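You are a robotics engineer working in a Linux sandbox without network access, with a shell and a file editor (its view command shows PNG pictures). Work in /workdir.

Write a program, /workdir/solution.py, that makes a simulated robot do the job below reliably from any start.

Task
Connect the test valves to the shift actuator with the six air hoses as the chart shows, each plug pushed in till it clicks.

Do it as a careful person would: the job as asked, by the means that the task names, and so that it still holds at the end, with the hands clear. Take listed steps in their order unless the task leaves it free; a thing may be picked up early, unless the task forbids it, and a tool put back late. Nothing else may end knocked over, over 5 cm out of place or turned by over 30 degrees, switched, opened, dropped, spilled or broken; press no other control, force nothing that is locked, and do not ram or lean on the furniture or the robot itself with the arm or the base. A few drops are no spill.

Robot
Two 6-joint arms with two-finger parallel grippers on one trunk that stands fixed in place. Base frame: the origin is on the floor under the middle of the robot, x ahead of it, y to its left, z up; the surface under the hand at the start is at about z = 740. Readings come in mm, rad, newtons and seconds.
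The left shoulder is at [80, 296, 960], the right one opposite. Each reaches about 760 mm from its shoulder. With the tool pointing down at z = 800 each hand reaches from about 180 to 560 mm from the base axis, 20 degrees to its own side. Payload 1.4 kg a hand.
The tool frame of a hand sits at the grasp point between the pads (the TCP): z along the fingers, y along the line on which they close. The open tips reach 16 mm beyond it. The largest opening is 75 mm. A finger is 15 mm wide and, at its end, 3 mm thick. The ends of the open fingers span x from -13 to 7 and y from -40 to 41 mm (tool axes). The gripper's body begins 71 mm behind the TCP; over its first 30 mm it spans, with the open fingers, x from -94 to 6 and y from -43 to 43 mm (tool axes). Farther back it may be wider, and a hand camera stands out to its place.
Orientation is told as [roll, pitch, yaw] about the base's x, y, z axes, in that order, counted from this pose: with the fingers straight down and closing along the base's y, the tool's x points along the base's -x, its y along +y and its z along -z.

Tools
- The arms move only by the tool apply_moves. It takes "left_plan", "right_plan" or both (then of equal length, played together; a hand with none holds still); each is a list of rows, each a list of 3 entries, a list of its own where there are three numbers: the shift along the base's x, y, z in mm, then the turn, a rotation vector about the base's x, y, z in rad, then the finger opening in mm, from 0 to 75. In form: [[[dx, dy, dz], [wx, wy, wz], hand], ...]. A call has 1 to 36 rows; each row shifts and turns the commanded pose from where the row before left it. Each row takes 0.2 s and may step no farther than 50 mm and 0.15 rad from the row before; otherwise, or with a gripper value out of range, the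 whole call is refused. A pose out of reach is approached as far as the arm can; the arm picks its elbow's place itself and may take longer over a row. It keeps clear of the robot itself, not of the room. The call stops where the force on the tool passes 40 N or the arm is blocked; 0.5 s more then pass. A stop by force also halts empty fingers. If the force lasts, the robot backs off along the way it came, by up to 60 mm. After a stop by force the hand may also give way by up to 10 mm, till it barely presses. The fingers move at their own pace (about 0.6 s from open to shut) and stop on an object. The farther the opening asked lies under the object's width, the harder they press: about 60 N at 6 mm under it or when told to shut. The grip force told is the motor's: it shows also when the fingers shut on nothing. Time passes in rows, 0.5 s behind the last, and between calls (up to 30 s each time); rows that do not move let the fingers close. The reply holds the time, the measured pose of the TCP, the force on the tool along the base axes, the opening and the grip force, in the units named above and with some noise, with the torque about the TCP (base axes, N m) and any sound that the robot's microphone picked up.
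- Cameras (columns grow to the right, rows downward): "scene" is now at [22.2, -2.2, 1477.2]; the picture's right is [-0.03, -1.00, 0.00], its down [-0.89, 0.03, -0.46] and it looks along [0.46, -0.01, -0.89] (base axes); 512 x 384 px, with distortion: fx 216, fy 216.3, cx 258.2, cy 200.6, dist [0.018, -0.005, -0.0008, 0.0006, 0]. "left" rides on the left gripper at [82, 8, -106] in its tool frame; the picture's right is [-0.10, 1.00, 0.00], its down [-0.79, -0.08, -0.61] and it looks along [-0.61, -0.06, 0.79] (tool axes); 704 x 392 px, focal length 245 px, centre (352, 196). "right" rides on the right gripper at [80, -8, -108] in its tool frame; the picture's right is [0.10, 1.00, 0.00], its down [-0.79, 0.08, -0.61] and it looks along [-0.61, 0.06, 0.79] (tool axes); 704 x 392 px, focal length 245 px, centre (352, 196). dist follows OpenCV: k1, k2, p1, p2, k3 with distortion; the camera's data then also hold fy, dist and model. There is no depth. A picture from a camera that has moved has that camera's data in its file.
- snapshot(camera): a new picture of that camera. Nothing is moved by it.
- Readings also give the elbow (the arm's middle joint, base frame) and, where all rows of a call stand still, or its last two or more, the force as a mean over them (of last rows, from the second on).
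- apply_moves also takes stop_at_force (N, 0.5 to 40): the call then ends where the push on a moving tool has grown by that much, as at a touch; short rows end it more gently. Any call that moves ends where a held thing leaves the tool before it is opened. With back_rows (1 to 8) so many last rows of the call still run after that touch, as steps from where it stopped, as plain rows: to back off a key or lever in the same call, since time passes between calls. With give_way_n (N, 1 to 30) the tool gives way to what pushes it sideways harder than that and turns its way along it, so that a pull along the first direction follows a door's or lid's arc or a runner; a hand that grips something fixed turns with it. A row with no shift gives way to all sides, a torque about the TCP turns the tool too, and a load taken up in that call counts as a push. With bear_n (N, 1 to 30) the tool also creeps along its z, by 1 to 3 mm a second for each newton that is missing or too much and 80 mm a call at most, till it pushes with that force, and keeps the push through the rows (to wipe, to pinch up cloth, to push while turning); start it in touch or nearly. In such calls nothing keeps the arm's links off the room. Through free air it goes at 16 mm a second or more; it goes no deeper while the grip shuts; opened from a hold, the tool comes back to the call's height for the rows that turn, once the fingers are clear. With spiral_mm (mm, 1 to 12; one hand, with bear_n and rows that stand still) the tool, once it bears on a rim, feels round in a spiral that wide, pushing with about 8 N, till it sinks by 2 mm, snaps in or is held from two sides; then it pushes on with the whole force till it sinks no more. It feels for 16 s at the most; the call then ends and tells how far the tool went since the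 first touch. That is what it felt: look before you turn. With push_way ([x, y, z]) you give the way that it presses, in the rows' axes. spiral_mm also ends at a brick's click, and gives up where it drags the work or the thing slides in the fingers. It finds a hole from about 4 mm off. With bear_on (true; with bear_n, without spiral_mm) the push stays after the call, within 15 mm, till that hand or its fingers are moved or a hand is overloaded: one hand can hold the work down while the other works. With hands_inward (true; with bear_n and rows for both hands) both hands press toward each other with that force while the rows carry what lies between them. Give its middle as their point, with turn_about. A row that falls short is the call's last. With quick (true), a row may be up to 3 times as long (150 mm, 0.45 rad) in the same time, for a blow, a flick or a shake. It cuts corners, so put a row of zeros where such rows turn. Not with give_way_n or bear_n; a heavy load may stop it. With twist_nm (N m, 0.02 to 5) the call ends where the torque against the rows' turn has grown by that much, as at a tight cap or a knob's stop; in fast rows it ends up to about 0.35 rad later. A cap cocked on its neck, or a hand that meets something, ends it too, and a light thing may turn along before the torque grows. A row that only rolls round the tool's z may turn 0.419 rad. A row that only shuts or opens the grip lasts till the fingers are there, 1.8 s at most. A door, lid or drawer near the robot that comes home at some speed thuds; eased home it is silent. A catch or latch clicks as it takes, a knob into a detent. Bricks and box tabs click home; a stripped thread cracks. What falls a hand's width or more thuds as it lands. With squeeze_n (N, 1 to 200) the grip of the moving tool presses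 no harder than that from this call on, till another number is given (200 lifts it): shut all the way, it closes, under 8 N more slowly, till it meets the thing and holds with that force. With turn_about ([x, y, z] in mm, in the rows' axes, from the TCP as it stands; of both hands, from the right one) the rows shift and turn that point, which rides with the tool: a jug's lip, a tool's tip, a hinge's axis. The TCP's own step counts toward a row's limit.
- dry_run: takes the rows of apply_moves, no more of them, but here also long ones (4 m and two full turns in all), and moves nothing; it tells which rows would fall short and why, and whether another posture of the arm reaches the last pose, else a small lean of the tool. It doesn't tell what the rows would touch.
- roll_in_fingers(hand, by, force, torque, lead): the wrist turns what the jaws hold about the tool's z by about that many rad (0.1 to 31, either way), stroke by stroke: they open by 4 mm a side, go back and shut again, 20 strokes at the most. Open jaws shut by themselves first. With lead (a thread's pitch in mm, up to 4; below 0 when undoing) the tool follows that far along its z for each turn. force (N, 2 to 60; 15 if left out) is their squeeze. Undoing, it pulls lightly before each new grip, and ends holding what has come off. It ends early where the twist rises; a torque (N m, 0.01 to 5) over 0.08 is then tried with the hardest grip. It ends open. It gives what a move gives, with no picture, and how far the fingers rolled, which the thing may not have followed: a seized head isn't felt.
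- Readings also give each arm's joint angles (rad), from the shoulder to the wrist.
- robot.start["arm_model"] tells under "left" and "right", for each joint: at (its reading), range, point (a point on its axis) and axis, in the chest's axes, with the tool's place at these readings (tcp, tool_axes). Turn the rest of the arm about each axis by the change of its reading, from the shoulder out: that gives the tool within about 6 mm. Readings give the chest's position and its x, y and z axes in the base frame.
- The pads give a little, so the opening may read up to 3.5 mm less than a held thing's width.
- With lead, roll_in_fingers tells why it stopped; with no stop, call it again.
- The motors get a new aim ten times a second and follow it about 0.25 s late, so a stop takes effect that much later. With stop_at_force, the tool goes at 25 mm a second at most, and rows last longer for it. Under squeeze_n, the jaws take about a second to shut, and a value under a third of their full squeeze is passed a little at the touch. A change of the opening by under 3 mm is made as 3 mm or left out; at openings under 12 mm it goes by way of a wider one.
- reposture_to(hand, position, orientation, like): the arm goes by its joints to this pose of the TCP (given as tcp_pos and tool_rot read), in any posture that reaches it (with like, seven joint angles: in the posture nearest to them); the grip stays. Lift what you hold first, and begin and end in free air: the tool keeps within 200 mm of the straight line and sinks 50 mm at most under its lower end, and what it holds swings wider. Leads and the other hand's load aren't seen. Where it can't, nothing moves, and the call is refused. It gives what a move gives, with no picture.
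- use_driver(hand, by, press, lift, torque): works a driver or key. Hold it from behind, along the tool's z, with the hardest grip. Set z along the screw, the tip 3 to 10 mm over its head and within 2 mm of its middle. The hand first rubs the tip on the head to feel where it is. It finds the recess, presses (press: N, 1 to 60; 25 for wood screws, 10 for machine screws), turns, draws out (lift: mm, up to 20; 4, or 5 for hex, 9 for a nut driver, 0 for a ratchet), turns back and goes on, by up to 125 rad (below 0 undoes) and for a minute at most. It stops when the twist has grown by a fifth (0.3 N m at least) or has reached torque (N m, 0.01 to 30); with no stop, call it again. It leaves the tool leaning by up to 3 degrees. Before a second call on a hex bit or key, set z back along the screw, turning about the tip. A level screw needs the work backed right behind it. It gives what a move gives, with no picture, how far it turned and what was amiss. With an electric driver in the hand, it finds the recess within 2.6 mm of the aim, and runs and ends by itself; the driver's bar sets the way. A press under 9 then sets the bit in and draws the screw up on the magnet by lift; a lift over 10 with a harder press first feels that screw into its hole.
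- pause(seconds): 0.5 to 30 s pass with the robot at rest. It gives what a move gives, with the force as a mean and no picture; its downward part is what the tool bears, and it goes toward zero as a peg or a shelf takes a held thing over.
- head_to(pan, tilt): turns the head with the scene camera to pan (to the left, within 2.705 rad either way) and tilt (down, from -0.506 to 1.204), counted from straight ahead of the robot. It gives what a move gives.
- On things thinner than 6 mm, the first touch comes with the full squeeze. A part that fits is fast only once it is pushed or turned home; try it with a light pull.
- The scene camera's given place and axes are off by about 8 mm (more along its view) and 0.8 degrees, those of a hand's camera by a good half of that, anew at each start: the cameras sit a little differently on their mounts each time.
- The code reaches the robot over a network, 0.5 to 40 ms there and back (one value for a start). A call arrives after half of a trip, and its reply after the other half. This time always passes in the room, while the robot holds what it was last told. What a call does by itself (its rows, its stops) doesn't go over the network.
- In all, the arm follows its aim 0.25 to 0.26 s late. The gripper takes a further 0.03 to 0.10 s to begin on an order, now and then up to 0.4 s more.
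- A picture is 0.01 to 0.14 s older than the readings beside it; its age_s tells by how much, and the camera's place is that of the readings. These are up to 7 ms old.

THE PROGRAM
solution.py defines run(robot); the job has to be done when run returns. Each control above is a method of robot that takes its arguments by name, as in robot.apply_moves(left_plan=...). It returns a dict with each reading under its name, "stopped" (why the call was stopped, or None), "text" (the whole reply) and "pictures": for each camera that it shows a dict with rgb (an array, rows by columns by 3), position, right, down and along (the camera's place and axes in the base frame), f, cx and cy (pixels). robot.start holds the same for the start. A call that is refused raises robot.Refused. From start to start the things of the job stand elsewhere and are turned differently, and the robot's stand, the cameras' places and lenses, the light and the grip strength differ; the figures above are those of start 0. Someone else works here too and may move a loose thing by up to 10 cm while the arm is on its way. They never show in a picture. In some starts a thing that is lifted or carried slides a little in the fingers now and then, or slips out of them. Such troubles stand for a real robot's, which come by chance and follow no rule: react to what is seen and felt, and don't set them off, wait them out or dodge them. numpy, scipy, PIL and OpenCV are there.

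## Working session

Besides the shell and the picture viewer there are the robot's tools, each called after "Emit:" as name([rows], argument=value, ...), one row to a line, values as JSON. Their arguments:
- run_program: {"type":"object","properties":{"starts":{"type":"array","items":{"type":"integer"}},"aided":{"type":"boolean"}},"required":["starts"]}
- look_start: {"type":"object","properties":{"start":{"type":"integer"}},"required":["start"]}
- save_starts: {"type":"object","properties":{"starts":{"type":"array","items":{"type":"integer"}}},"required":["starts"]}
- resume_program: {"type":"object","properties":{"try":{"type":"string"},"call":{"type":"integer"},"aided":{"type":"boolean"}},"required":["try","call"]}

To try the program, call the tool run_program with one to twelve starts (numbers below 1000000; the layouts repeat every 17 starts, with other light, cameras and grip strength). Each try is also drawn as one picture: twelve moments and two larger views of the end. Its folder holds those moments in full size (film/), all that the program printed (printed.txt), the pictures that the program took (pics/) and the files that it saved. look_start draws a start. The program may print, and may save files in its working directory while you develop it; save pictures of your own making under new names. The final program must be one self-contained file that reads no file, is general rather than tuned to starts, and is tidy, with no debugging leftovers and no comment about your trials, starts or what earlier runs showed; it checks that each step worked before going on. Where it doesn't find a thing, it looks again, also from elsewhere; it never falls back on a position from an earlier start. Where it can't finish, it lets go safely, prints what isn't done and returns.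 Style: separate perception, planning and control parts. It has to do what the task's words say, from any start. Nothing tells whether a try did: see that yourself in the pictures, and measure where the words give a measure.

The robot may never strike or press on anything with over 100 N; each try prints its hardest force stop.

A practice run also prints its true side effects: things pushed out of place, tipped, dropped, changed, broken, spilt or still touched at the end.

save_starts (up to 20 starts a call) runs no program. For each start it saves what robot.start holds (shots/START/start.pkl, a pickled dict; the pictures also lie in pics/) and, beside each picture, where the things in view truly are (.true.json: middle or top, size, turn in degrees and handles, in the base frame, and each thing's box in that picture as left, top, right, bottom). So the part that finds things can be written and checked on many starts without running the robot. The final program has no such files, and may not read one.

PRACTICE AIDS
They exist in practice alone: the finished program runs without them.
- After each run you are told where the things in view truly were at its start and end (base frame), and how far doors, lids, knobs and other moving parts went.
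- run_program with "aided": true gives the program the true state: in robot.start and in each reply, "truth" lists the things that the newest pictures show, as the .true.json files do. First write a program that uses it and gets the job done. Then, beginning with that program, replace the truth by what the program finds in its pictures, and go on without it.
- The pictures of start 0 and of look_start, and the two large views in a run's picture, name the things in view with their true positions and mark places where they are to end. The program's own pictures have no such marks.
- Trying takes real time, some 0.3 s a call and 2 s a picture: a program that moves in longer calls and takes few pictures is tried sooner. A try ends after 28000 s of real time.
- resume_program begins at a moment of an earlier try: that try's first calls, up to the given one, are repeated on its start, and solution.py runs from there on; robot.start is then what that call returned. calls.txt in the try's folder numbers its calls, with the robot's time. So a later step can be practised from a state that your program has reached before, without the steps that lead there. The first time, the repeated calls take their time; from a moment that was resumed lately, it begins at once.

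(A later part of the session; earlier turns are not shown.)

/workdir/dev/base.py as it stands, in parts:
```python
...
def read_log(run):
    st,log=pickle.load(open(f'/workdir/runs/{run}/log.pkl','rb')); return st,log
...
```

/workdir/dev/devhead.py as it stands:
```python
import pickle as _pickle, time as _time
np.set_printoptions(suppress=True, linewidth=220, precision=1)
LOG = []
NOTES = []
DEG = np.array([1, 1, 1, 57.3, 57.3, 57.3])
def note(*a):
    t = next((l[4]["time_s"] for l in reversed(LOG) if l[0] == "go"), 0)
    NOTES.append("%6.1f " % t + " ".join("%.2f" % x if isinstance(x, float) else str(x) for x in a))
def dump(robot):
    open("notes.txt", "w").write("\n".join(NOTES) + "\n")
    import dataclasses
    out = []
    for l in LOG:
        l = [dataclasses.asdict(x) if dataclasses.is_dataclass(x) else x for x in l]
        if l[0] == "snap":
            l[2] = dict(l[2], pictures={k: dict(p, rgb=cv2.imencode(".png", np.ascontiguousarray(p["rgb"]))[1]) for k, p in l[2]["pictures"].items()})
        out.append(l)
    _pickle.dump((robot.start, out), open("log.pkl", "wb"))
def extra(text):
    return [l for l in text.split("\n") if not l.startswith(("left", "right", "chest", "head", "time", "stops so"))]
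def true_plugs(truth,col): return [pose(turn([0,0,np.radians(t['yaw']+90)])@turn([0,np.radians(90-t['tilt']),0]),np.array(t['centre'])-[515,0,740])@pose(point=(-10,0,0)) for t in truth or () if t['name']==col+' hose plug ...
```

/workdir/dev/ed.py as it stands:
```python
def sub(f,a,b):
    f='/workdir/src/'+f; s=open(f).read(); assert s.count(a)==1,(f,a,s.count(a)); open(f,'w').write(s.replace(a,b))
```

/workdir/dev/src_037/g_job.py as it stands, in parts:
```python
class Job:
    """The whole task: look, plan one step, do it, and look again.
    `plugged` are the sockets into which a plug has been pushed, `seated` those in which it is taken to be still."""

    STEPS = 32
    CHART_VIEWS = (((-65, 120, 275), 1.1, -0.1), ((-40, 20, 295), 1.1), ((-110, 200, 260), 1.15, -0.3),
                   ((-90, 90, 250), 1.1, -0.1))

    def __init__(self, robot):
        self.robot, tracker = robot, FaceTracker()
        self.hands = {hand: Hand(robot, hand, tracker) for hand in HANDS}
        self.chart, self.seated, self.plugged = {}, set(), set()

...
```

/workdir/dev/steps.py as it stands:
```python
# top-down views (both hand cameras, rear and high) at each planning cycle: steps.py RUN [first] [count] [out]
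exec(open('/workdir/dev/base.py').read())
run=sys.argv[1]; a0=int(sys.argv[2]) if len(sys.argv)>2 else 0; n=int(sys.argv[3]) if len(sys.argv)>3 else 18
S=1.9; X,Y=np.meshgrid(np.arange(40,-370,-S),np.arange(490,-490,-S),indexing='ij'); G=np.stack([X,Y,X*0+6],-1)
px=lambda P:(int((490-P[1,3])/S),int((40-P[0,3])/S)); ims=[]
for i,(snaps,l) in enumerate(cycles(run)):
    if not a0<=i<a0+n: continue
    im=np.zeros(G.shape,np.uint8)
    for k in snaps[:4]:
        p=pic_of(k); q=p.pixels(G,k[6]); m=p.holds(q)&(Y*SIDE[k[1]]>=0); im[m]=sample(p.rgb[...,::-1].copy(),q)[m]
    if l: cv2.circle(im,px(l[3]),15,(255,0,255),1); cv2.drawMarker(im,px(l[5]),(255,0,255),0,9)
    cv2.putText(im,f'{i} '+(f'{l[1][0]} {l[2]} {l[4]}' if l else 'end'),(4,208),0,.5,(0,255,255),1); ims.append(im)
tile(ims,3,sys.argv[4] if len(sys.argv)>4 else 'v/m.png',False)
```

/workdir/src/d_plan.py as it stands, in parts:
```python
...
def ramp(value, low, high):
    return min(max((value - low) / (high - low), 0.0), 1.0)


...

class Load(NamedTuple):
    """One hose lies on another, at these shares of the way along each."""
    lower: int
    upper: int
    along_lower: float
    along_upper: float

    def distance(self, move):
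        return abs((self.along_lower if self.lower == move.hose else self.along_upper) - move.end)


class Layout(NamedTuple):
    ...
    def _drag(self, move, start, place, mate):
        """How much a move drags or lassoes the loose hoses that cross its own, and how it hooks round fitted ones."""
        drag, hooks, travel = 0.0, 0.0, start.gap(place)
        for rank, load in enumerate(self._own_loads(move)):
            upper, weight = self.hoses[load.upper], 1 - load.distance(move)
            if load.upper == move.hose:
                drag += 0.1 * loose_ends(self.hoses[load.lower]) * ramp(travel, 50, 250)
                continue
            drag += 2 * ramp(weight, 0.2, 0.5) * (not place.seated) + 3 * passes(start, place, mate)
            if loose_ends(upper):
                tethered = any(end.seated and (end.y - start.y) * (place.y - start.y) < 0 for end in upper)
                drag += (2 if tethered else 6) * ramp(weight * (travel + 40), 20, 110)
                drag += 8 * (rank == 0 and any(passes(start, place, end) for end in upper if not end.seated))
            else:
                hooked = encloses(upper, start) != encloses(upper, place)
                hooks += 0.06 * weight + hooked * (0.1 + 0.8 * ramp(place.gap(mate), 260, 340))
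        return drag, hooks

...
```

```bash
cd /workdir; cat dev/t69.py; python dev/t69.py 037_start389:2 "Gr-131 Wr-249 Br-51 Gl210 Rr170 Yr-211 Yl130 Rl-89 Ol-169 Or50" "Wr-249 Br-51 Gr-131 Gl210 Rr170 Yr-211 Yl130 Rl-89 Ol-169 Or50" 2>&1 | cut -c1-200
```

```text
# t69.py RUN:n "plan" ... : cost of each move of given plans
import sys; _a=sys.argv[1:]; __name__='x'
exec(open('/workdir/dev/t64.py').read())
run,n=_a[0].split(':'); j=job_at(run,int(n)); L=j._loose_plugs(); P=Planner(CH,j.hands)
lay0,sg,direct=P._survey(L,j.seated); P._find_stuck(lay0,sg)
for txt in _a[1:]:
    lay=lay0; tot=0; out=[]
    for w in txt.split():
        n=[c[0].upper() for c in CH].index(w[0]); e='lr'.index(w[1])
        pl=Place(-58,int(w[3:])) if w[2]=='~' else Place(-175,int(w[3:])) if w[2]=='_' else Place(SEATED_X,float(w[2:]),0,True)
        m=Move(n,e,pl); d=lay._drag(m,*lay.ends(m))[0]; t,nl=lay.after(m); ef=P._effort(lay,m); tot+=t+ef; lay=nl
        out.append(f'{w}[{d:.1f}+{t-d:.1f}+{ef:.1f}]')
    print('%.1f'%tot,' '.join(out))
25.5 Gr-131[1.5+0.2+0.5] Wr-249[6.3+0.0+0.0] Br-51[0.0+1.6+0.1] Gl210[0.2+4.8+0.0] Rr170[0.0+0.5+0.0] Yr-211[0.0+0.4+0.0] Yl130[0.0+4.1+0.2] Rl-89[0.0+0.4+0.4] Ol-169[0.0+3.9+0.0] Or50[0.0+0.4+0.1]
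26.6 Wr-249[6.4+0.0+0.0] Br-51[0.1+1.6+0.1] Gr-131[0.1+2.5+0.5] Gl210[0.2+4.8+0.0] Rr170[0.0+0.5+0.0] Yr-211[0.0+0.4+0.0] Yl130[0.0+4.1+0.2] Rl-89[0.0+0.4+0.4] Ol-169[0.0+3.9+0.0] Or50[0.0+0.4+0.1]
```

```bash
cd /workdir; python - <<'E'
exec(open('dev/ed.py').read())
sub('d_plan.py',"""                tethered = any(end.seated and (end.y - start.y) * (place.y - start.y) < 0 for end in upper)
                drag += (2 if tethered else 6) * ramp(weight * (travel + 40), 20, 110)
""","""                drag += dragging(upper, start, place) * ramp(weight * (travel + 40), 20, 110)
""")
sub('d_plan.py',"""class Load(NamedTuple):
""","""def dragging(hose, start, place):
    \"\"\"The trouble of drawing a plug from `start` to `place` with this loose hose on its own: a free one is dragged along
    as a whole, one that is fitted behind stays, and the loose end of one that is fitted ahead is whipped round.\"\"\"
    return next((2 if (end.y - start.y) * (place.y - start.y) < 0 else 8.5 for end in hose if end.seated), 6)


class Load(NamedTuple):
""")
sub('g_job.py',"STEPS = 32","STEPS = 45")
E
python dev/build.py dev; time python dev/t64.py 037_start389:0,1,2 037_start406:0,1,2 034_start49:3 035_start168:3 2>&1 | grep plan | cut -c1-120;  python dev/t64.py 036_start343:0 036_start345:0 036_start346:0 036_start348:0 036_start352:0 036_start354:0 036_start356:0 037_start353:0 037_start350:0 037_start351:0 2>&1 | grep plan | cut -c1-150; for s in 036_start343 036_start345 036_start346 036_start348 036_start352 036_start354 036_start356 037_start353 037_start350 037_start351; do grep -m1 " plan " runs/$s/notes.txt | cut -c1-110; done; python dev/sum.py 036
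```

```text
2008 lines
    plan 35.58 Wl90 Bl250 Wr-249 Br-51 Gr-131 Gl210 Rr170 Yl130 Yr-211 Ol-169 Rl-89 Or50 | b<w0.2/0.3 b<w0.8/0.8 g<b0.2/
    plan 34.35 Bl250 Wr-249 Br-51 Gr-131 Gl210 Rr170 Yl130 Yr-211 Ol-169 Rl-89 Or50 | b<w0.2/0.4 b<w0.5/0.5 b<w0.8/0.8 g
    plan 26.65 Wr-249 Br-51 Gr-131 Gl210 Rr170 Yr-211 Yl130 Rl-89 Ol-169 Or50 | b<w0.2/0.4 b<w0.8/0.8 g<b0.2/0.7 g<w0.3/
    plan 35.66 Wl90 Bl250 Wr-249 Br-51 Gr-131 Gl210 Rr170 Yl130 Yr-211 Rl-89 Ol-169 Or50 | b<w0.2/0.3 b<w0.8/0.8 g<b0.2/
    plan 32.60 Bl250 Wr-249 Br-51 Gr-131 Gl210 Rr170 Yr-211 Yl130 Ol-169 Rl-89 Or50 | b<w0.2/0.4 b<w0.8/0.8 g<b0.2/0.7 g
    plan 26.48 Wr-249 Br-51 Gr-131 Gl210 Rr170 Yr-211 Yl130 Rl-89 Ol-169 Or50 | b<w0.2/0.4 b<w0.8/0.8 g<b0.2/0.7 g<w0.3/
    plan 28.56 Wr-249 Gr-131 Br-51 Gl210 Rr170 Yl130 Rl-89 Ol-169 Or50 | b<g0.5/0.4 b<w0.2/0.4 b<w0.8/0.8 g<b0.2/0.7 g<w
    plan 22.71 Gr-131 Wr-249 Br-51 Gl210 Rr170 Yl130 Ol50 Yr-211 Rl-89 | b<w0.2/0.4 b<w0.8/0.8 g<b0.2/0.7 g<w0.3/0.6 y<g
    plan 10.23 Bl250 Br~230 Gr-131 Wr-249 Wl90 Br-51 Gl210 Yr-211 Yl130 Rr170 Rl-89 Ol-169 Or50 | w<b0.7/0.3
    plan 14.99 Gr-131 Gl210 Yr-211 Wr_-120 Bl250 Br-51 Rr170 Wl90 Yl130 Wr-249 Ol-169 Rl-89 Or50 | b<w0.6/0.4 w<b0.3/0.7
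    plan 13.19 Bl250 Yr-211 Wl~290 Gl210 Gr-131 Yl130 Wl90 Ol-169 Or50 Wr-249 Br-51 Rr170 Rl-89 | g<w0.2/0.5 w<y0.9/0.5
    plan 11.56 Wr~170 Or~-390 Br250 Yr-211 Yl130 Gr-131 Wr90 Wl-249 Gl210 Bl-51 Rr170 Ol50 Or-169 Rl-89 | g<y0.4/0.5 g<y0.5/0.5 y<o0.8/0.5
    plan 6.01 Bl250 Gr-131 Wl90 Wr-249 Br-51 Gl210 Yr-211 Yl130 Rr170 Rl-89 Ol-169 Or50 | r<b0.5/0.2 r<b0.6/0.1
    plan 10.22 Bl250 Wr90 Gr-131 Wl-249 Gl210 Yl130 Yr-211 Br-51 Rr170 Ol-169 Rl-89 Or50 | y<g0.3/0.9
    plan 10.31 Bl250 Yr-211 Wl90 Yl130 Wr-249 Gr-131 Br-51 Gl210 Rr170 Ol-169 Rl-89 Or50 | g<w0.5/0.7
    plan 21.13 Bl250 Br-51 Yr-211 Yl~-190 Gr-131 Gl210 Wl90 Yl130 Wr-249 Ol-169 Rr170 Rl-89 Or50 | b<g0.7/0.3 g<b0.4/0.5 w<b0.2/0.8 w<b0.5/0.6 w<g0.4/
    plan 12.47 Bl250 Yr-211 Yl~-270 Gr-131 Gl~-90 Wl90 Br-51 Gl210 Yl130 Rr170 Ol50 Or-169 Wr-249 Rl-89 | g<y0.8/0.5 w<g0.5/0.2 o<g0.4/0.7 o<g0.4/0.6 
    plan 21.12 Bl250 Wl90 Yr-211 Yl130 Gr-131 Wr-249 Br-51 Gl210 Rr-89 Rl170 Ol-169 Or50 | b<r0.4/0.6 g<w0.3/0.5 r<b0.7/0.3 w<g0.9/0.5 w<y0.9/0.5
  99.3 plan 9.69 Bl250 Br~270 Gr-131 Wr-249 Wl90 Gl210 Br-51 Yr-211 Yl130 Ol-169 Rr170 Rl-89 Or50 | w<b0.7/0.3
  57.3 plan 13.59 Bl250 Gr-131 Yr-211 Wl90 Gl210 Yl130 Wr-249 Br-51 Rr170 Ol-169 Or50 Rl-89 | b<w0.6/0.4 w<b0.
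  57.6 plan 12.66 Bl250 Wl90 Yr-211 Yl130 Gr-131 Ol-169 Or50 Wr-249 Gl210 Br-51 Rr170 Rl-89 | g<w0.2/0.5 w<y0.
  58.1 plan 11.18 Br250 Or~-370 Yr-211 Wr~170 Yl130 Wr90 Gr-131 Wl-249 Gl210 Bl-51 Rr170 Rl-89 Ol-169 Or50 | g
  58.7 plan 6.01 Bl250 Gr-131 Wl90 Wr-249 Br-51 Gl210 Yr-211 Yl130 Rr170 Rl-89 Ol-169 Or50 | r<b0.5/0.2 r<b0.6
  79.7 plan 11.04 Wl90 Bl250 Br~270 Gr~-90 Yr-211 Gr-131 Wr-249 Gl210 Yl130 Br-51 Rr170 Rl-89 Ol-169 Or50 | y<
  72.7 plan 10.31 Bl250 Yr-211 Wl90 Yl130 Wr-249 Gr-131 Br-51 Gl210 Rr170 Ol-169 Rl-89 Or50 | g<w0.5/0.7
  83.4 plan 15.95 Bl250 Yr-211 Yl~-170 Gr-131 Br-51 Gl210 Rr170 Wl90 Yl130 Wr-249 Ol-169 Rl-89 Or50 | b<g0.7/0
  58.9 plan 10.45 Bl250 Yr-211 Yl~-250 Gr-131 Gl~-110 Wl90 Wr_-120 Br-51 Gl210 Rr170 Yl130 Wr-249 Rl-89 Ol-169
  59.2 plan 21.12 Bl250 Wl90 Yr-211 Yl130 Gr-131 Wr-249 Br-51 Gl210 Rr-89 Rl170 Ol-169 Or50 | b<r0.4/0.6 g<w0.
036_start343 lB250 lB~270 rG-131 lW~30 lW90 rW-249(2,1) lG210 lB~-34 rB~-50 lB-51 lR170 lR-89 rY-211 rY130 rO-169 rO50
036_start345 lB250 rG-131 rG~-110 lB-51 lW90 lG210 lR170(2,1) rY-211 lY130 rW-249s(2,1) rO-169 rO50 lR-89
036_start346 lB250(2,1) lW90 rY-211 rY~-60 rG-131 rW-249 lB~130 lG210 rY~0s lB-51 lR170 lY130s!slid rO-169(2,1) lY130 lR-89 rO50
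036_start348 lB250 lW~170 rO~-370 rG~-10 rY-211(2,1) lY130(2,1) rG-131 lW90 rW-249 lG210 lB-51 lR170 rO-169 rO50 lR-89
036_start352 lB250 rG-131 lW90 rW-249 lB~-10 lG210 rB-51(2,1) lR170 lR-89 rY-211(2,1) lY130(2,1) rO-169 rO50
036_start354 lW90 lB250(2,1) lB~270 rG~-90 rW-249(2,1) lG210(4,7) rG-131 lY130(5,6) rY-211 lB-51(2,3) lR170 rO-169 rO50 lR-89
036_start355 rG-131 rW-249 lW90 rB~130 lB250(4,2) lG210s(6,3) lB~-10!gone rY-211(2,1) lB~-10!gone lB~-27 lY130!way lR170(2,1) lY130 lR-89 rB-51!gone rO-169(6,6) lB~-39!gone rO50 rB-51!width lB~-4!lost lB~-8 lB-51!way lB-51!width lB~-23 rB-51s!way rB-51!way lB~-26!gone rB-51s!lost lB~61 lB~49 lB~48 lB-51s
036_start356 lB250 rY-211(2,1) lW90 lY130 rW-249s(2,1) rG-131s lB-51 lG210s!way rO-169 lR170 lR-89 rO50 lG210s!way lG210s!way lG210!way lG~144!the fingers did not close lG210s!width lG~133!the fingers did not close lG210s!way lG~136 lG210(2,1)
real	1m42.508s
user	1m42.092s
sys	0m0.822s
```

```bash
cd /workdir; grep -n "def dragging" -A4 src/d_plan.py; grep -n "STEPS =" src/g_job.py; python dev/build.py dev; rm -rf dev/src_038; cp -r src dev/src_038; ls runs | tail -3; df -h /workdir | tail -1
```

```text
149:def dragging(hose, start, place):
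150-    """The trouble of drawing a plug from `start` to `place` with this loose hose on its own: a free one is dragged along
151-    as a whole, one that is fitted behind stays, and the loose end of one that is fitted ahead is whipped round."""
152-    return next((2 if (end.y - start.y) * (place.y - start.y) < 0 else 8.5 for end in hose if end.seated), 6)
153-
7:    STEPS = 45
2008 lines
037_start372
037_start389
037_start406
/dev/vda        252G   16G   66G  19% /
```

Emit:
run_program(starts=[423,440,457,474,359,364,362,363,370,373], aided=true)

```text
start 423: the program ran to its end; ended at 1124 s after 609 calls; force stops 1, the hardest at 40 N; side effects: none; picture: runs/038_start423/film.png
truly, at the start (base frame, mm): blue air hose middle [306.0, 64.0, 745.0]; blue hose plug middle [416.0, 146.0, 748.0], turned -70.0 degrees; blue hose plug middle [436.0, 62.0, 748.0], turned -71.0 degrees; green air hose middle [280.0, -21.0, 745.0]; green hose plug middle [413.0, -24.0, 748.0], turned -105.0 degrees; green hose plug middle [388.0, -100.0, 748.0], turned -112.0 degrees; red air hose middle [462.0, 453.0, 743.0]; red hose plug middle [589.0, 409.0, 748.0], turned -127.0 degrees; yellow air hose middle [335.0, -89.0, 743.0]; yellow hose plug middle [469.0, -81.0, 748.0], turned -104.0 degrees; yellow hose plug middle [449.0, -158.0, 748.0], turned -104.0 degrees; white air hose middle [320.0, 65.0, 745.0]; white hose plug middle [453.0, 103.0, 748.0], turned -90.0 degrees; white hose plug middle [441.0, 19.0, 748.0], turned -94.0 degrees; orange air hose middle [343.0, -298.0, 743.0]; orange hose plug middle [451.0, -219.0, 748.0], turned -71.0 degrees
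truly, at the end (base frame, mm): blue air hose middle [455.0, 93.0, 765.0]; blue hose plug middle [508.0, 250.0, 780.0], turned -89.0 degrees; blue hose plug middle [508.0, -51.0, 780.0], turned 90.0 degrees; green air hose middle [456.0, 36.0, 768.0]; green hose plug middle [508.0, -131.0, 780.0], turned -90.0 degrees; green hose plug middle [508.0, 210.0, 780.0], turned -89.0 degrees; red air hose middle [409.0, 43.0, 770.0]; red hose plug middle [508.0, -89.0, 780.0], turned -91.0 degrees; red hose plug middle [508.0, 170.0, 780.0], turned -90.0 degrees; yellow air hose middle [428.0, -34.0, 761.0]; yellow hose plug middle [508.0, 130.0, 780.0], turned -90.0 degrees; yellow hose plug middle [508.0, -211.0, 780.0], turned -91.0 degrees; white air hose middle [452.0, -59.0, 758.0]; white hose plug middle [506.0, 90.0, 780.0], turned -90.0 degrees; white hose plug middle [507.0, -249.0, 780.0], turned -91.0 degrees; orange air hose middle [416.0, -63.0, 762.0]
All six hoses are connected.

start 440: the program ran to its end; ended at 1014 s after 573 calls; force stops 1, the hardest at 41 N; side effects: none; picture: runs/038_start440/film.png
truly, at the start (base frame, mm): blue air hose middle [306.0, 64.0, 745.0]; blue hose plug middle [416.0, 146.0, 748.0], turned -70.0 degrees; blue hose plug middle [436.0, 62.0, 748.0], turned -71.0 degrees; green air hose middle [280.0, -21.0, 745.0]; green hose plug middle [413.0, -24.0, 748.0], turned -105.0 degrees; green hose plug middle [388.0, -100.0, 748.0], turned -112.0 degrees; red air hose middle [462.0, 453.0, 743.0]; red hose plug middle [589.0, 409.0, 748.0], turned -127.0 degrees; red hose plug middle [541.0, 345.0, 748.0], turned -127.0 degrees; yellow air hose middle [335.0, -89.0, 743.0]; yellow hose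 plug middle [469.0, -81.0, 748.0], turned -104.0 degrees; yellow hose plug middle [449.0, -158.0, 748.0], turned -104.0 degrees; white air hose middle [320.0, 65.0, 745.0]; white hose plug middle [453.0, 103.0, 748.0], turned -90.0 degrees; white hose plug middle [441.0, 19.0, 748.0], turned -94.0 degrees; orange air hose middle [343.0, -298.0, 743.0]
truly, at the end (base frame, mm): blue air hose middle [430.0, 84.0, 758.0]; blue hose plug middle [508.0, 250.0, 780.0], turned -90.0 degrees; blue hose plug middle [506.0, -51.0, 780.0], turned -89.0 degrees; green air hose middle [437.0, 40.0, 764.0]; green hose plug middle [508.0, -131.0, 780.0], turned -91.0 degrees; green hose plug middle [508.0, 210.0, 780.0], turned -89.0 degrees; red air hose middle [409.0, 43.0, 770.0]; red hose plug middle [508.0, -89.0, 780.0], turned -90.0 degrees; red hose plug middle [508.0, 170.0, 780.0], turned -90.0 degrees; yellow air hose middle [423.0, -38.0, 762.0]; yellow hose plug middle [508.0, 130.0, 780.0], turned -90.0 degrees; yellow hose plug middle [508.0, -211.0, 780.0], turned -91.0 degrees; white air hose middle [460.0, -64.0, 769.0]; white hose plug middle [508.0, 90.0, 780.0], turned -90.0 degrees; white hose plug middle [507.0, -249.0, 780.0], turned -91.0 degrees; orange air hose middle [415.0, -63.0, 763.0]
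All six hoses are connected.

start 457: the program ran to its end; ended at 993 s after 588 calls; force stops 0; side effects: none; picture: runs/038_start457/film.png
truly, at the start (base frame, mm): blue air hose middle [306.0, 64.0, 745.0]; blue hose plug middle [416.0, 146.0, 748.0], turned -70.0 degrees; blue hose plug middle [436.0, 62.0, 748.0], turned -71.0 degrees; green air hose middle [280.0, -21.0, 745.0]; green hose plug middle [413.0, -24.0, 748.0], turned -105.0 degrees; green hose plug middle [388.0, -100.0, 748.0], turned -112.0 degrees; red air hose middle [462.0, 453.0, 743.0]; red hose plug middle [541.0, 345.0, 748.0], turned -127.0 degrees; yellow air hose middle [335.0, -89.0, 743.0]; yellow hose plug middle [469.0, -81.0, 748.0], turned -104.0 degrees; yellow hose plug middle [449.0, -158.0, 748.0], turned -104.0 degrees; white air hose middle [320.0, 65.0, 745.0]; white hose plug middle [453.0, 103.0, 748.0], turned -90.0 degrees; white hose plug middle [441.0, 19.0, 748.0], turned -94.0 degrees; orange air hose middle [343.0, -298.0, 743.0]; orange hose plug middle [451.0, -219.0, 748.0], turned -71.0 degrees
truly, at the end (base frame, mm): blue air hose middle [432.0, 77.0, 760.0]; blue hose plug middle [508.0, 250.0, 780.0], turned -89.0 degrees; blue hose plug middle [508.0, -51.0, 780.0], turned -89.0 degrees; green air hose middle [432.0, 36.0, 764.0]; green hose plug middle [508.0, -131.0, 780.0], turned -90.0 degrees; green hose plug middle [508.0, 210.0, 780.0], turned -90.0 degrees; red air hose middle [414.0, 44.0, 770.0]; red hose plug middle [508.0, -89.0, 780.0], turned -90.0 degrees; red hose plug middle [508.0, 170.0, 780.0], turned -90.0 degrees; yellow air hose middle [437.0, -34.0, 765.0]; yellow hose plug middle [508.0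, 130.0, 780.0], turned -90.0 degrees; yellow hose plug middle [508.0, -211.0, 780.0], turned -90.0 degrees; white air hose middle [450.0, -67.0, 766.0]; white hose plug middle [508.0, 90.0, 780.0], turned -90.0 degrees; white hose plug middle [508.0, -249.0, 780.0], turned -91.0 degrees; orange air hose middle [448.0, -78.0, 770.0]
All six hoses are connected.

start 474: the program ran to its end; ended at 1759 s after 987 calls; force stops 2, the hardest at 42 N; side effects: none; picture: runs/038_start474/film.png
truly, at the start (base frame, mm): blue air hose middle [306.0, 64.0, 745.0]; blue hose plug middle [416.0, 146.0, 748.0], turned -70.0 degrees; blue hose plug middle [436.0, 62.0, 748.0], turned -71.0 degrees; green air hose middle [280.0, -21.0, 745.0]; green hose plug middle [413.0, -24.0, 748.0], turned -105.0 degrees; green hose plug middle [388.0, -100.0, 748.0], turned -112.0 degrees; red air hose middle [462.0, 453.0, 743.0]; red hose plug middle [589.0, 409.0, 748.0], turned -127.0 degrees; red hose plug middle [541.0, 345.0, 748.0], turned -127.0 degrees; yellow air hose middle [335.0, -89.0, 743.0]; yellow hose plug middle [469.0, -81.0, 748.0], turned -104.0 degrees; yellow hose plug middle [449.0, -158.0, 748.0], turned -104.0 degrees; white air hose middle [320.0, 65.0, 745.0]; white hose plug middle [453.0, 103.0, 748.0], turned -90.0 degrees; white hose plug middle [441.0, 19.0, 748.0], turned -94.0 degrees; orange air hose middle [343.0, -298.0, 743.0]
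truly, at the end (base frame, mm): blue air hose middle [450.0, 76.0, 771.0]; blue hose plug middle [507.0, 249.0, 780.0], turned -88.0 degrees; blue hose plug middle [507.0, -51.0, 780.0], turned -92.0 degrees; green air hose middle [456.0, 30.0, 777.0]; green hose plug middle [508.0, 209.0, 780.0], turned 92.0 degrees; green hose plug middle [504.0, -131.0, 780.0], turned -91.0 degrees; red air hose middle [438.0, 39.0, 770.0]; red hose plug middle [505.0, -89.0, 780.0], turned -90.0 degrees; red hose plug middle [508.0, 170.0, 780.0], turned -90.0 degrees; yellow air hose middle [436.0, -33.0, 771.0]; yellow hose plug middle [508.0, 130.0, 780.0], turned -91.0 degrees; yellow hose plug middle [507.0, -211.0, 780.0], turned -91.0 degrees; white air hose middle [446.0, -61.0, 774.0]; white hose plug middle [507.0, 90.0, 780.0], turned -90.0 degrees; white hose plug middle [504.0, -248.0, 780.0], turned -92.0 degrees; orange air hose middle [433.0, -39.0, 770.0]
All six hoses are connected.

start 359: the program ran to its end; ended at 1033 s after 529 calls; force stops 0; side effects: none; picture: runs/038_start359/film.png
truly, at the start (base frame, mm): blue air hose middle [301.0, 136.0, 744.0]; blue hose plug middle [421.0, 216.0, 748.0], turned -70.0 degrees; blue hose plug middle [420.0, 137.0, 748.0], turned -70.0 degrees; green air hose middle [287.0, -45.0, 744.0]; green hose plug middle [420.0, -29.0, 748.0], turned -98.0 degrees; green hose plug middle [406.0, -103.0, 748.0], turned -101.0 degrees; red air hose middle [341.0, 315.0, 743.0]; red hose plug middle [469.0, 355.0, 748.0], turned -90.0 degrees; red hose plug middle [469.0, 275.0, 748.0], turned -90.0 degrees; yellow air hose middle [348.0, -102.0, 743.0]; yellow hose plug middle [477.0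, -67.0, 748.0], turned -93.0 degrees; yellow hose plug middle [474.0, -147.0, 748.0], turned -93.0 degrees; white air hose middle [307.0, 48.0, 744.0]; white hose plug middle [429.0, 91.0, 748.0], turned -86.0 degrees; white hose plug middle [440.0, 15.0, 748.0], turned -90.0 degrees; orange air hose middle [275.0, -233.0, 743.0]
truly, at the end (base frame, mm): blue air hose middle [430.0, 71.0, 764.0]; blue hose plug middle [508.0, 250.0, 780.0], turned -89.0 degrees; blue hose plug middle [508.0, -51.0, 780.0], turned 108.0 degrees; green air hose middle [434.0, 26.0, 760.0]; green hose plug middle [506.0, 210.0, 780.0], turned -89.0 degrees; green hose plug middle [508.0, -131.0, 780.0], turned -90.0 degrees; red air hose middle [404.0, 37.0, 768.0]; red hose plug middle [508.0, -89.0, 780.0], turned -90.0 degrees; red hose plug middle [508.0, 170.0, 780.0], turned -90.0 degrees; yellow air hose middle [424.0, -44.0, 756.0]; yellow hose plug middle [507.0, 130.0, 780.0], turned -90.0 degrees; yellow hose plug middle [508.0, -211.0, 780.0], turned -91.0 degrees; white air hose middle [440.0, -67.0, 767.0]; white hose plug middle [508.0, -249.0, 780.0], turned -91.0 degrees; white hose plug middle [507.0, 90.0, 780.0], turned -89.0 degrees; orange air hose middle [405.0, -64.0, 773.0]
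All six hoses are connected.

start 364: the program ran to its end; ended at 801 s after 444 calls; force stops 0; side effects: none; picture: runs/038_start364/film.png
truly, at the start (base frame, mm): blue air hose middle [342.0, 203.0, 743.0]; blue hose plug middle [475.0, 216.0, 748.0], turned -102.0 degrees; blue hose plug middle [458.0, 137.0, 748.0], turned -102.0 degrees; green air hose middle [319.0, -10.0, 744.0]; green hose plug middle [445.0, -24.0, 748.0], turned -115.0 degrees; green hose plug middle [427.0, -95.0, 748.0], turned -114.0 degrees; red air hose middle [380.0, 387.0, 743.0]; red hose plug middle [505.0, 340.0, 748.0], turned -128.0 degrees; red hose plug middle [456.0, 277.0, 748.0], turned -128.0 degrees; yellow air hose middle [341.0, -200.0, 743.0]; yellow hose plug middle [462.0, -143.0, 748.0], turned -83.0 degrees; yellow hose plug middle [472.0, -223.0, 748.0], turned -83.0 degrees; white air hose middle [335.0, 74.0, 744.0]; white hose plug middle [466.0, 98.0, 748.0], turned -95.0 degrees; white hose plug middle [457.0, 19.0, 748.0], turned -100.0 degrees; orange air hose middle [320.0, -360.0, 743.0]
truly, at the end (base frame, mm): blue air hose middle [409.0, 99.0, 758.0]; blue hose plug middle [508.0, 250.0, 780.0], turned -90.0 degrees; blue hose plug middle [508.0, -51.0, 780.0], turned -90.0 degrees; green air hose middle [423.0, 39.0, 762.0]; green hose plug middle [508.0, 210.0, 780.0], turned -89.0 degrees; green hose plug middle [508.0, -131.0, 780.0], turned -90.0 degrees; red air hose middle [408.0, 43.0, 771.0]; red hose plug middle [508.0, -89.0, 780.0], turned -90.0 degrees; red hose plug middle [508.0, 170.0, 780.0], turned -90.0 degrees; yellow air hose middle [423.0, -41.0, 761.0]; yellow hose plug middle [508.0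, 130.0, 780.0], turned -90.0 degrees; yellow hose plug middle [508.0, -211.0, 780.0], turned -90.0 degrees; white air hose middle [423.0, -79.0, 758.0]; white hose plug middle [508.0, 90.0, 780.0], turned -90.0 degrees; white hose plug middle [508.0, -249.0, 780.0], turned -91.0 degrees; orange air hose middle [413.0, -65.0, 765.0]
All six hoses are connected.

start 362: the program ran to its end; ended at 1275 s after 724 calls; force stops 0; side effects: none; picture: runs/038_start362/film.png
truly, at the start (base frame, mm): blue air hose middle [285.0, 169.0, 744.0]; blue hose plug middle [410.0, 215.0, 748.0], turned -87.0 degrees; blue hose plug middle [414.0, 137.0, 748.0], turned -91.0 degrees; green air hose middle [321.0, -81.0, 743.0]; green hose plug middle [446.0, -33.0, 748.0], turned -86.0 degrees; green hose plug middle [451.0, -113.0, 748.0], turned -86.0 degrees; red air hose middle [361.0, 373.0, 743.0]; red hose plug middle [494.0, 358.0, 748.0], turned -114.0 degrees; red hose plug middle [461.0, 285.0, 748.0], turned -114.0 degrees; yellow air hose middle [301.0, -200.0, 743.0]; yellow hose plug middle [427.0, -155.0, 748.0], turned -87.0 degrees; yellow hose plug middle [431.0, -235.0, 748.0], turned -87.0 degrees; white air hose middle [287.0, 75.0, 744.0]; white hose plug middle [420.0, 88.0, 748.0], turned -99.0 degrees; white hose plug middle [404.0, 9.0, 748.0], turned -101.0 degrees; orange air hose middle [308.0, -355.0, 743.0]
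truly, at the end (base frame, mm): blue air hose middle [431.0, 74.0, 757.0]; blue hose plug middle [508.0, 250.0, 780.0], turned -89.0 degrees; blue hose plug middle [508.0, -51.0, 780.0], turned 91.0 degrees; green air hose middle [425.0, 38.0, 759.0]; green hose plug middle [508.0, 210.0, 780.0], turned -89.0 degrees; green hose plug middle [508.0, -131.0, 780.0], turned -91.0 degrees; red air hose middle [416.0, 38.0, 769.0]; red hose plug middle [508.0, -89.0, 780.0], turned -90.0 degrees; red hose plug middle [508.0, 170.0, 780.0], turned -89.0 degrees; yellow air hose middle [449.0, -65.0, 770.0]; yellow hose plug middle [507.0, 130.0, 780.0], turned -89.0 degrees; yellow hose plug middle [508.0, -211.0, 780.0], turned -91.0 degrees; white air hose middle [423.0, -80.0, 759.0]; white hose plug middle [508.0, 90.0, 780.0], turned -89.0 degrees; white hose plug middle [508.0, -249.0, 780.0], turned -90.0 degrees; orange air hose middle [412.0, -63.0, 768.0]
All six hoses are connected.

start 363: the program ran to its end; ended at 939 s after 523 calls; force stops 0; side effects: none; picture: runs/038_start363/film.png
truly, at the start (base frame, mm): blue air hose middle [276.0, 212.0, 743.0]; blue hose plug middle [407.0, 235.0, 748.0], turned -98.0 degrees; blue hose plug middle [397.0, 155.0, 748.0], turned -98.0 degrees; green air hose middle [253.0, 57.0, 743.0]; green hose plug middle [386.0, 65.0, 748.0], turned -104.0 degrees; green hose plug middle [367.0, -12.0, 748.0], turned -104.0 degrees; red air hose middle [327.0, 399.0, 743.0]; red hose plug middle [461.0, 401.0, 748.0], turned -107.0 degrees; red hose plug middle [438.0, 324.0, 748.0], turned -107.0 degrees; yellow air hose middle [341.0, -66.0, 743.0]; yellow hose plug middle [474.0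, -55.0, 748.0], turned -103.0 degrees; yellow hose plug middle [457.0, -133.0, 748.0], turned -103.0 degrees; white air hose middle [343.0, 96.0, 744.0]; white hose plug middle [468.0, 143.0, 748.0], turned -90.0 degrees; white hose plug middle [468.0, 63.0, 748.0], turned -90.0 degrees; orange air hose middle [335.0, -256.0, 743.0]
truly, at the end (base frame, mm): blue air hose middle [409.0, 100.0, 758.0]; blue hose plug middle [508.0, 250.0, 780.0], turned -90.0 degrees; blue hose plug middle [508.0, -51.0, 780.0], turned -90.0 degrees; green air hose middle [425.0, 38.0, 760.0]; green hose plug middle [508.0, 210.0, 780.0], turned -90.0 degrees; green hose plug middle [508.0, -131.0, 780.0], turned -90.0 degrees; red air hose middle [408.0, 42.0, 772.0]; red hose plug middle [508.0, -89.0, 780.0], turned -90.0 degrees; red hose plug middle [508.0, 170.0, 780.0], turned -90.0 degrees; yellow air hose middle [447.0, -39.0, 765.0]; yellow hose plug middle [508.0, 130.0, 780.0], turned -90.0 degrees; yellow hose plug middle [508.0, -211.0, 780.0], turned -90.0 degrees; white air hose middle [465.0, -51.0, 770.0]; white hose plug middle [508.0, 90.0, 780.0], turned -89.0 degrees; white hose plug middle [508.0, -249.0, 780.0], turned -91.0 degrees; orange air hose middle [392.0, -61.0, 758.0]
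All six hoses are connected.

start 370: the program ran to its end; ended at 834 s after 459 calls; force stops 0; side effects: none; picture: runs/038_start370/film.png
truly, at the start (base frame, mm): blue air hose middle [289.0, 133.0, 744.0]; blue hose plug middle [396.0, 214.0, 748.0], turned -68.0 degrees; blue hose plug middle [422.0, 137.0, 748.0], turned -71.0 degrees; green air hose middle [287.0, 49.0, 744.0]; green hose plug middle [420.0, 56.0, 748.0], turned -101.0 degrees; green hose plug middle [403.0, -15.0, 748.0], turned -103.0 degrees; red air hose middle [337.0, 283.0, 743.0]; red hose plug middle [423.0, 385.0, 748.0], turned -58.0 degrees; red hose plug middle [466.0, 317.0, 748.0], turned -58.0 degrees; yellow air hose middle [314.0, -144.0, 743.0]; yellow hose plug middle [421.0, -65.0, 748.0], turned -71.0 degrees; yellow hose plug middle [447.0, -140.0, 748.0], turned -71.0 degrees; white air hose middle [319.0, 63.0, 743.0]; white hose plug middle [446.0, 102.0, 748.0], turned -87.0 degrees; white hose plug middle [446.0, 22.0, 748.0], turned -90.0 degrees; orange air hose middle [280.0, -273.0, 743.0]
truly, at the end (base frame, mm): blue air hose middle [409.0, 98.0, 759.0]; blue hose plug middle [508.0, 250.0, 780.0], turned -90.0 degrees; blue hose plug middle [508.0, -51.0, 780.0], turned -90.0 degrees; green air hose middle [429.0, 28.0, 766.0]; green hose plug middle [508.0, 210.0, 780.0], turned -89.0 degrees; green hose plug middle [508.0, -131.0, 780.0], turned -90.0 degrees; red air hose middle [410.0, 42.0, 771.0]; red hose plug middle [508.0, -89.0, 780.0], turned -90.0 degrees; red hose plug middle [508.0, 170.0, 780.0], turned -90.0 degrees; yellow air hose middle [422.0, -42.0, 758.0]; yellow hose plug middle [508.0,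 130.0, 780.0], turned -89.0 degrees; yellow hose plug middle [508.0, -211.0, 780.0], turned -91.0 degrees; white air hose middle [425.0, -74.0, 760.0]; white hose plug middle [508.0, 90.0, 780.0], turned -90.0 degrees; white hose plug middle [508.0, -249.0, 780.0], turned -91.0 degrees; orange air hose middle [407.0, -63.0, 772.0]
All six hoses are connected.

start 373: the program ran to its end; ended at 936 s after 549 calls; force stops 0; side effects: none; picture: runs/038_start373/film.png
truly, at the start (base frame, mm): blue air hose middle [277.0, 190.0, 743.0]; blue hose plug middle [407.0, 221.0, 748.0], turned -94.0 degrees; blue hose plug middle [401.0, 141.0, 748.0], turned -94.0 degrees; green air hose middle [344.0, 19.0, 743.0]; green hose plug middle [468.0, 66.0, 748.0], turned -87.0 degrees; green hose plug middle [473.0, -14.0, 748.0], turned -87.0 degrees; red air hose middle [327.0, 367.0, 743.0]; red hose plug middle [456.0, 400.0, 748.0], turned -93.0 degrees; red hose plug middle [452.0, 320.0, 748.0], turned -93.0 degrees; yellow air hose middle [282.0, -91.0, 743.0]; yellow hose plug middle [414.0, -67.0, 748.0], turned -97.0 degrees; yellow hose plug middle [404.0, -146.0, 748.0], turned -97.0 degrees; white air hose middle [276.0, 69.0, 744.0]; white hose plug middle [409.0, 80.0, 748.0], turned -103.0 degrees; white hose plug middle [391.0, 2.0, 748.0], turned -103.0 degrees; orange air hose middle [254.0, -278.0, 743.0]
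truly, at the end (base frame, mm): blue air hose middle [409.0, 100.0, 759.0]; blue hose plug middle [508.0, 250.0, 780.0], turned -90.0 degrees; blue hose plug middle [508.0, -51.0, 780.0], turned -90.0 degrees; green air hose middle [438.0, 30.0, 764.0]; green hose plug middle [508.0, 210.0, 780.0], turned -90.0 degrees; green hose plug middle [508.0, -131.0, 780.0], turned -90.0 degrees; red air hose middle [408.0, 43.0, 773.0]; red hose plug middle [508.0, -89.0, 780.0], turned -90.0 degrees; red hose plug middle [508.0, 170.0, 780.0], turned -90.0 degrees; yellow air hose middle [450.0, -58.0, 775.0]; yellow hose plug middle [507.0, 130.0, 780.0], turned -90.0 degrees; yellow hose plug middle [508.0, -211.0, 780.0], turned -91.0 degrees; white air hose middle [424.0, -73.0, 758.0]; white hose plug middle [508.0, 90.0, 780.0], turned -90.0 degrees; white hose plug middle [507.0, -249.0, 780.0], turned -91.0 degrees; orange air hose middle [413.0, -63.0, 767.0]
All six hoses are connected.
```

```bash
cd /workdir; python dev/sum.py 038 | cut -c1-420; grep " home " runs/038_start474/notes.txt | cut -c1-260; grep -h -o "heard: [a-z, ]*" runs/038_start474/calls.txt | sort | uniq -c; grep -n "def in_socket" -A22 src/c_plug.py
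```

```text
038_start359 lW90 lB250 lG~120 rG~10 rY-211 rY~0 rY~-50 rG-131 lG~10 rW-249 lG210 lY130 lB-51!blocked rB-51 lR170 lR-89 rO-169 rO50
038_start362 rG-131 lG210 rY-211 rW~-120s lY130 rW-249s(2,1) lW90(1,2) rB-51!gone rO-169 lR170 lR~390 lR-89 lB250 rB-51s!way rB-51s(6,6)!noin rO50 lB-51!slid rB-51!slid lB-51!slid rB-51!slid lB-51!slid rB-51!slid rB~0!width lB-51
038_start363 lB250 lW90 rO~-120 rW-249(2,1) lG~170 lY130(3,2) rY~10 rY~-70!way rO-169(2,1) rY-211(2,3) rG-131 lB-51 lG210(2,1) lR170 rO50 lR-89
038_start364 lB250 lG210 rY-211 rY~0 lW90(2,1) rW-249(2,1) lB-51 rY130 lR170(2,1) rG-131(2,1) rO-169 rO50 lR-89
038_start370 lB250 rY-211 rY~-30 rG-131 lG210!way lG210(2,3) lB~390 lW90 lY130 rW-249 lB-51 lR170 lR-89 rO-169 rO50
038_start373 lB250 rY-211(2,1) lW90 lY130 rW-249s rG-131s(2,1) lB-51 lG210s(6,18)!noin rO-169(2,1) rO50 lG210(2,1) lR170 lR-89
038_start423 lW90 lB250 rW-249 lG210(2,1) rY-211s(2,1) rY130!force lG-131 rB~81!gone rB~85!the fingers did not close lB~78!gone rY~58 rB~-50s lR170(2,1) lY130 rO-169 rO50 lB-51(5,12) lR-89
038_start440 lW90 lB250 rW-249 rB-51 lG210!way lG210 rG-131s(6,3)!noin rG-131(0,2) lR170 rY130s!the hose is caught and wo rY-211(2,1) rY~-10 lY130(2,1) rO-169 rO50 lR-89
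038_start457 lW90 lB250 rW-249 lG210(2,1) rY-211s(2,1) rB-51 rY130(2,7) lR170(2,1) rO-169 rO50 lR-89 rG-131(6,5)!noin rG-131(4,2)
038_start474 lW90(2,1) rW-249(2,1) lB~210 lB250(2,1) rG-131s rB-51!way rG~65 rY-211s(1,2) lG210!way lG210s!way lY130 rO-169(2,1) rO50 rG~163!blocked rB-51s lR170 lR-89 rG~100 rG~114!blocked rG~120!blocked rG~132!gone rG~132!gone rG~101!the fingers did not close rG~99 rG~96!gone rG~109!gone rG~88!the fingers did not close rG~93 lG210s!way lG210s!way rG~93!the fingers did not close lG210s!force lG210(6,9)!noin lG~120s 
1744.6 home [(250, 0.65, 1), (-51, 0.46, -1), (210, 0.68, 1), (-131, 0.71, -3), (170, 0.63, 1), (-89, 0.61, -3), (130, 0.71, 1), (-211, 0.4, -1), (90, 0.64, 0), (-249, 0.36, -3), (50, 0.73, -1), (-169, 0.66, 0)]
1744.6 home [(250, 0.79, 1), (-51, 0.59, -2), (210, 0.79, 1), (-131, 0.7, -3), (170, 0.8, 1), (-89, 0.67, -2), (130, 0.62, 1), (-211, 0.72, 1), (90, 0.66, 1), (-249, 0.67, -2), (50, 0.76, 1), (-169, 0.76, -1)]
1747.5 home [None, (-51, 0.8, 0), (210, 0.81, 1), (-131, 0.88, -2), (170, 0.87, 1), (-89, 0.85, -2), (130, 0.59, 1), (-211, 0.75, 1), (90, 0.67, 1), (-249, 0.66, -2), (50, 0.87, 1), (-169, 0.63, -2)]
255:    def in_socket(self, colour, socket):
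256-        """The plug of this colour that stands in the socket, or None."""
257-        plugs = [shifted(seated_at(socket), x=-out) for out in range(-1, 12)]
258-        scores = [self.slide(colour, plug, 0)[0] for plug in plugs]
259-        plug = plugs[np.argmax(ndimage.gaussian_filter1d(scores, 1.0, mode="nearest"))]
260-        score = self.slide(colour, plug, 1)[0]
261-        return Sighting(colour, plug, score, socket=socket) if score > 0.35 else None
262-
263-    def find_lying(self, colour, near=None):
264-        """The plugs of this colour that show whole on the table, or on the part of it near a point."""
265-        blobs = cv2.blur(sample(self.maps[colour], self.picture.pixels(TABLE_GRID, self.camera)), (5, 5))
266-        blobs[behind_blocks(self.camera[:3, 3], TABLE_GRID)] = 0
267-        if near is not None:
268-            blobs[np.linalg.norm(TABLE_GRID - near, axis=-1) > 130] = 0
269-        found = []
270-        for _ in range(8):
271-            _, strength, _, (u, v) = cv2.minMaxLoc(blobs)
272-            if strength < 0.42:
273-                break
274-            cv2.circle(blobs, (u, v), 6, 0, -1)
275-            trials = [self.slide(colour, lying_at(TABLE_GRID[v, u], heading), 7.5)
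276-                      for heading in np.linspace(-np.pi, np.pi, 24, endpoint=False)]
277-            score, plug = max(trials, key=lambda trial: trial[0] + LEAD * self._lead(colour, trial[1]))
```

```bash
cd /workdir; python dev/steps.py 038_start474 3 15
```

```text
(no output)
```

View /workdir/v/m.png

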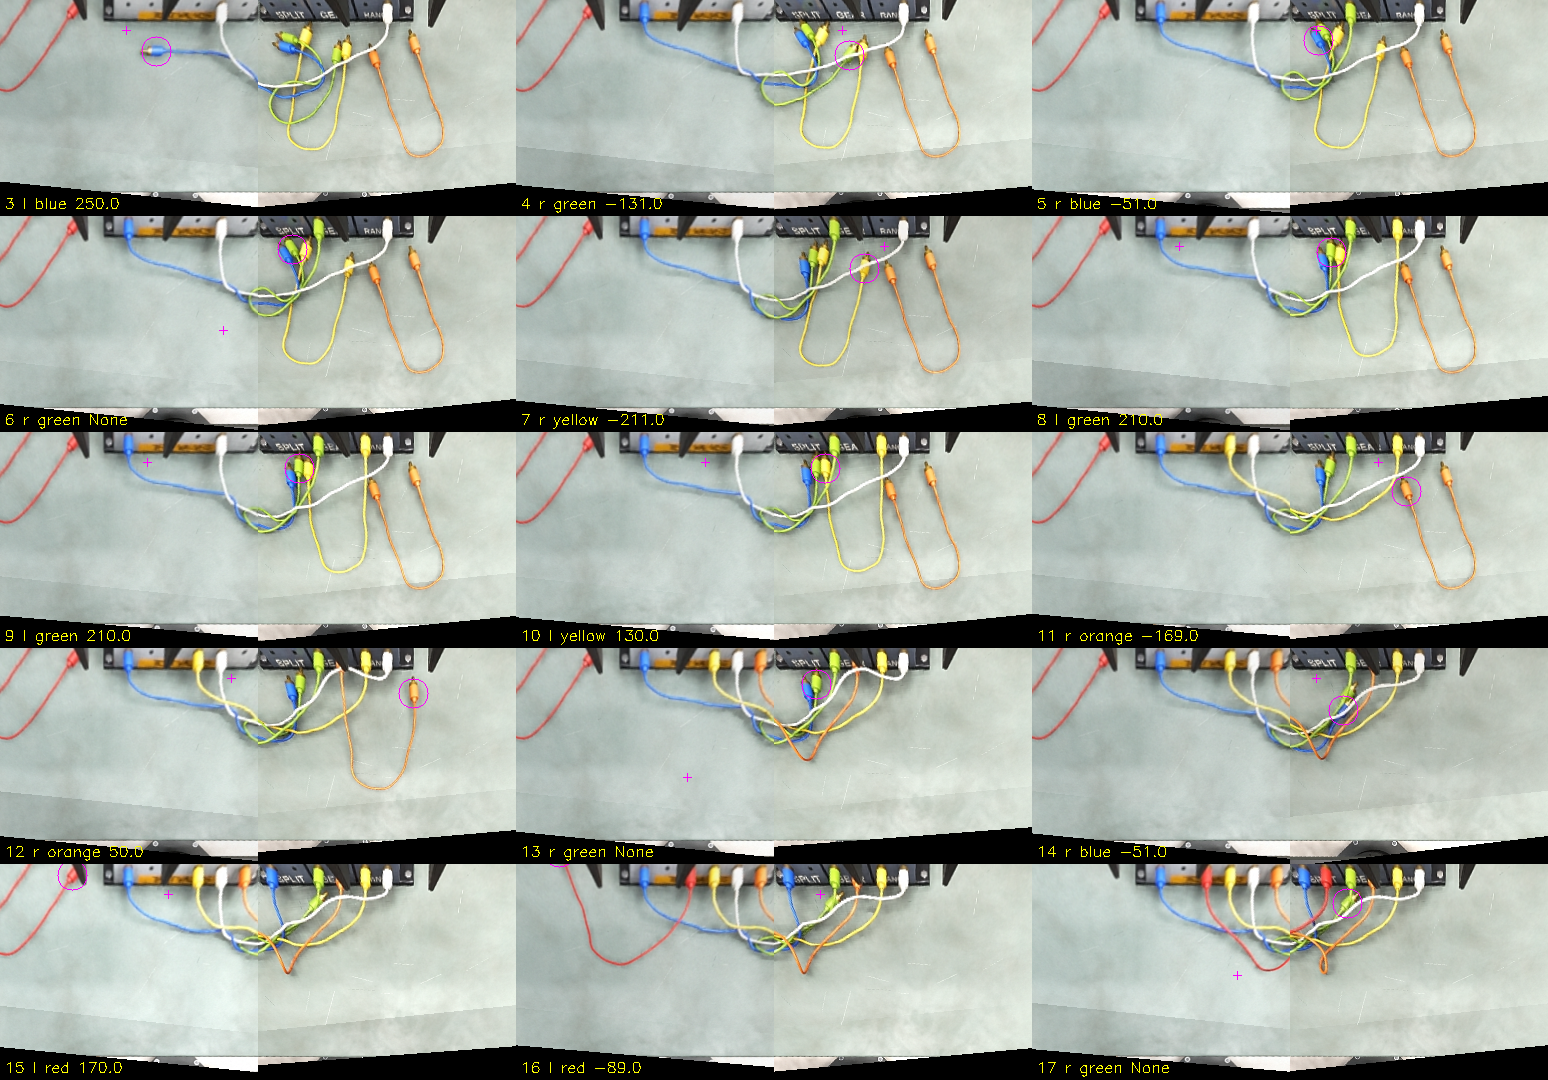

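```bash
cd /workdir; cat > dev/t71.py <<'E'
# t71.py RUN... : history of the true depth of each fitted plug, with sounds
exec(open('/workdir/dev/base.py').read())
CH={'blue':(250.,-51.),'green':(210.,-131.),'red':(170.,-89.),'yellow':(130.,-211.),'white':(90.,-249.),'orange':(50.,-169.)}
for run in sys.argv[1:]:
    st,log=read_log(run); H={}; T=0; snd=[]
    for l in log:
        if l[0]=='go':
            T=l[4]['time_s']
            snd+=[(int(T),x[:40]) for x in l[4]['text'].split('\n') if 'heard' in x and 'snap' not in x]
        if l[0]=='snap':
            for t in l[2].get('truth') or ():
                c=t['name'].split()[0]
                if t['name'].endswith('hose plug') and 777<t['centre'][2]<783 and t['centre'][0]>499:
                    for y in CH[c]:
                        if abs(t['centre'][1]-y)<3:
                            h=H.setdefault(int(y),[]); x=round(t['centre'][0],1)
                            if not h or h[-1][1]!=x: h.append((int(T),x))
    print(run,snd)
    for y,h in H.items():
        if len(h)>2 or h[-1][1]<508: print('  ',y,' '.join('%d:%g'%a for a in h[-16:]))
E
python dev/t71.py 038_start474 038_start440 038_start359 038_start423 037_start406 | cut -c1-220
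```

```text
038_start474 []
   90 145:502 156:508 1344:507
   -249 211:502 223:508 489:507 518:506 828:505 1123:504
   250 339:508 1344:507
   -131 400:502 412:508 489:507 1344:506 1500:504
   -211 529:501 541:507
   -51 899:502 912:508 1344:507
   -89 992:502 1006:508 1043:507 1083:506 1123:505
038_start440 []
   -249 238:502 250:508 685:507
   -51 329:502 341:508 685:506
   -131 492:501 548:502 551:501 585:503 597:508
038_start359 [(790, 'heard: thud')]
   90 129:502 141:508 793:507
   210 656:508 793:506
   130 735:502 748:508 793:507
038_start423 []
   90 134:502 145:508 420:507 586:506
   -249 249:502 261:508 422:507
   -51 964:501 1025:502 1061:508
037_start406 [(834, 'heard: thud'), (1053, 'heard: pop'), (1423, 'heard: pop')]
   250 213:508 982:505 1911:502 1927:508
   -131 275:508 404:505 982:504 1277:501 1366:500
   -249 329:503 340:508 844:507 1058:506 1434:505
   -51 505:502 518:508 1320:507
```

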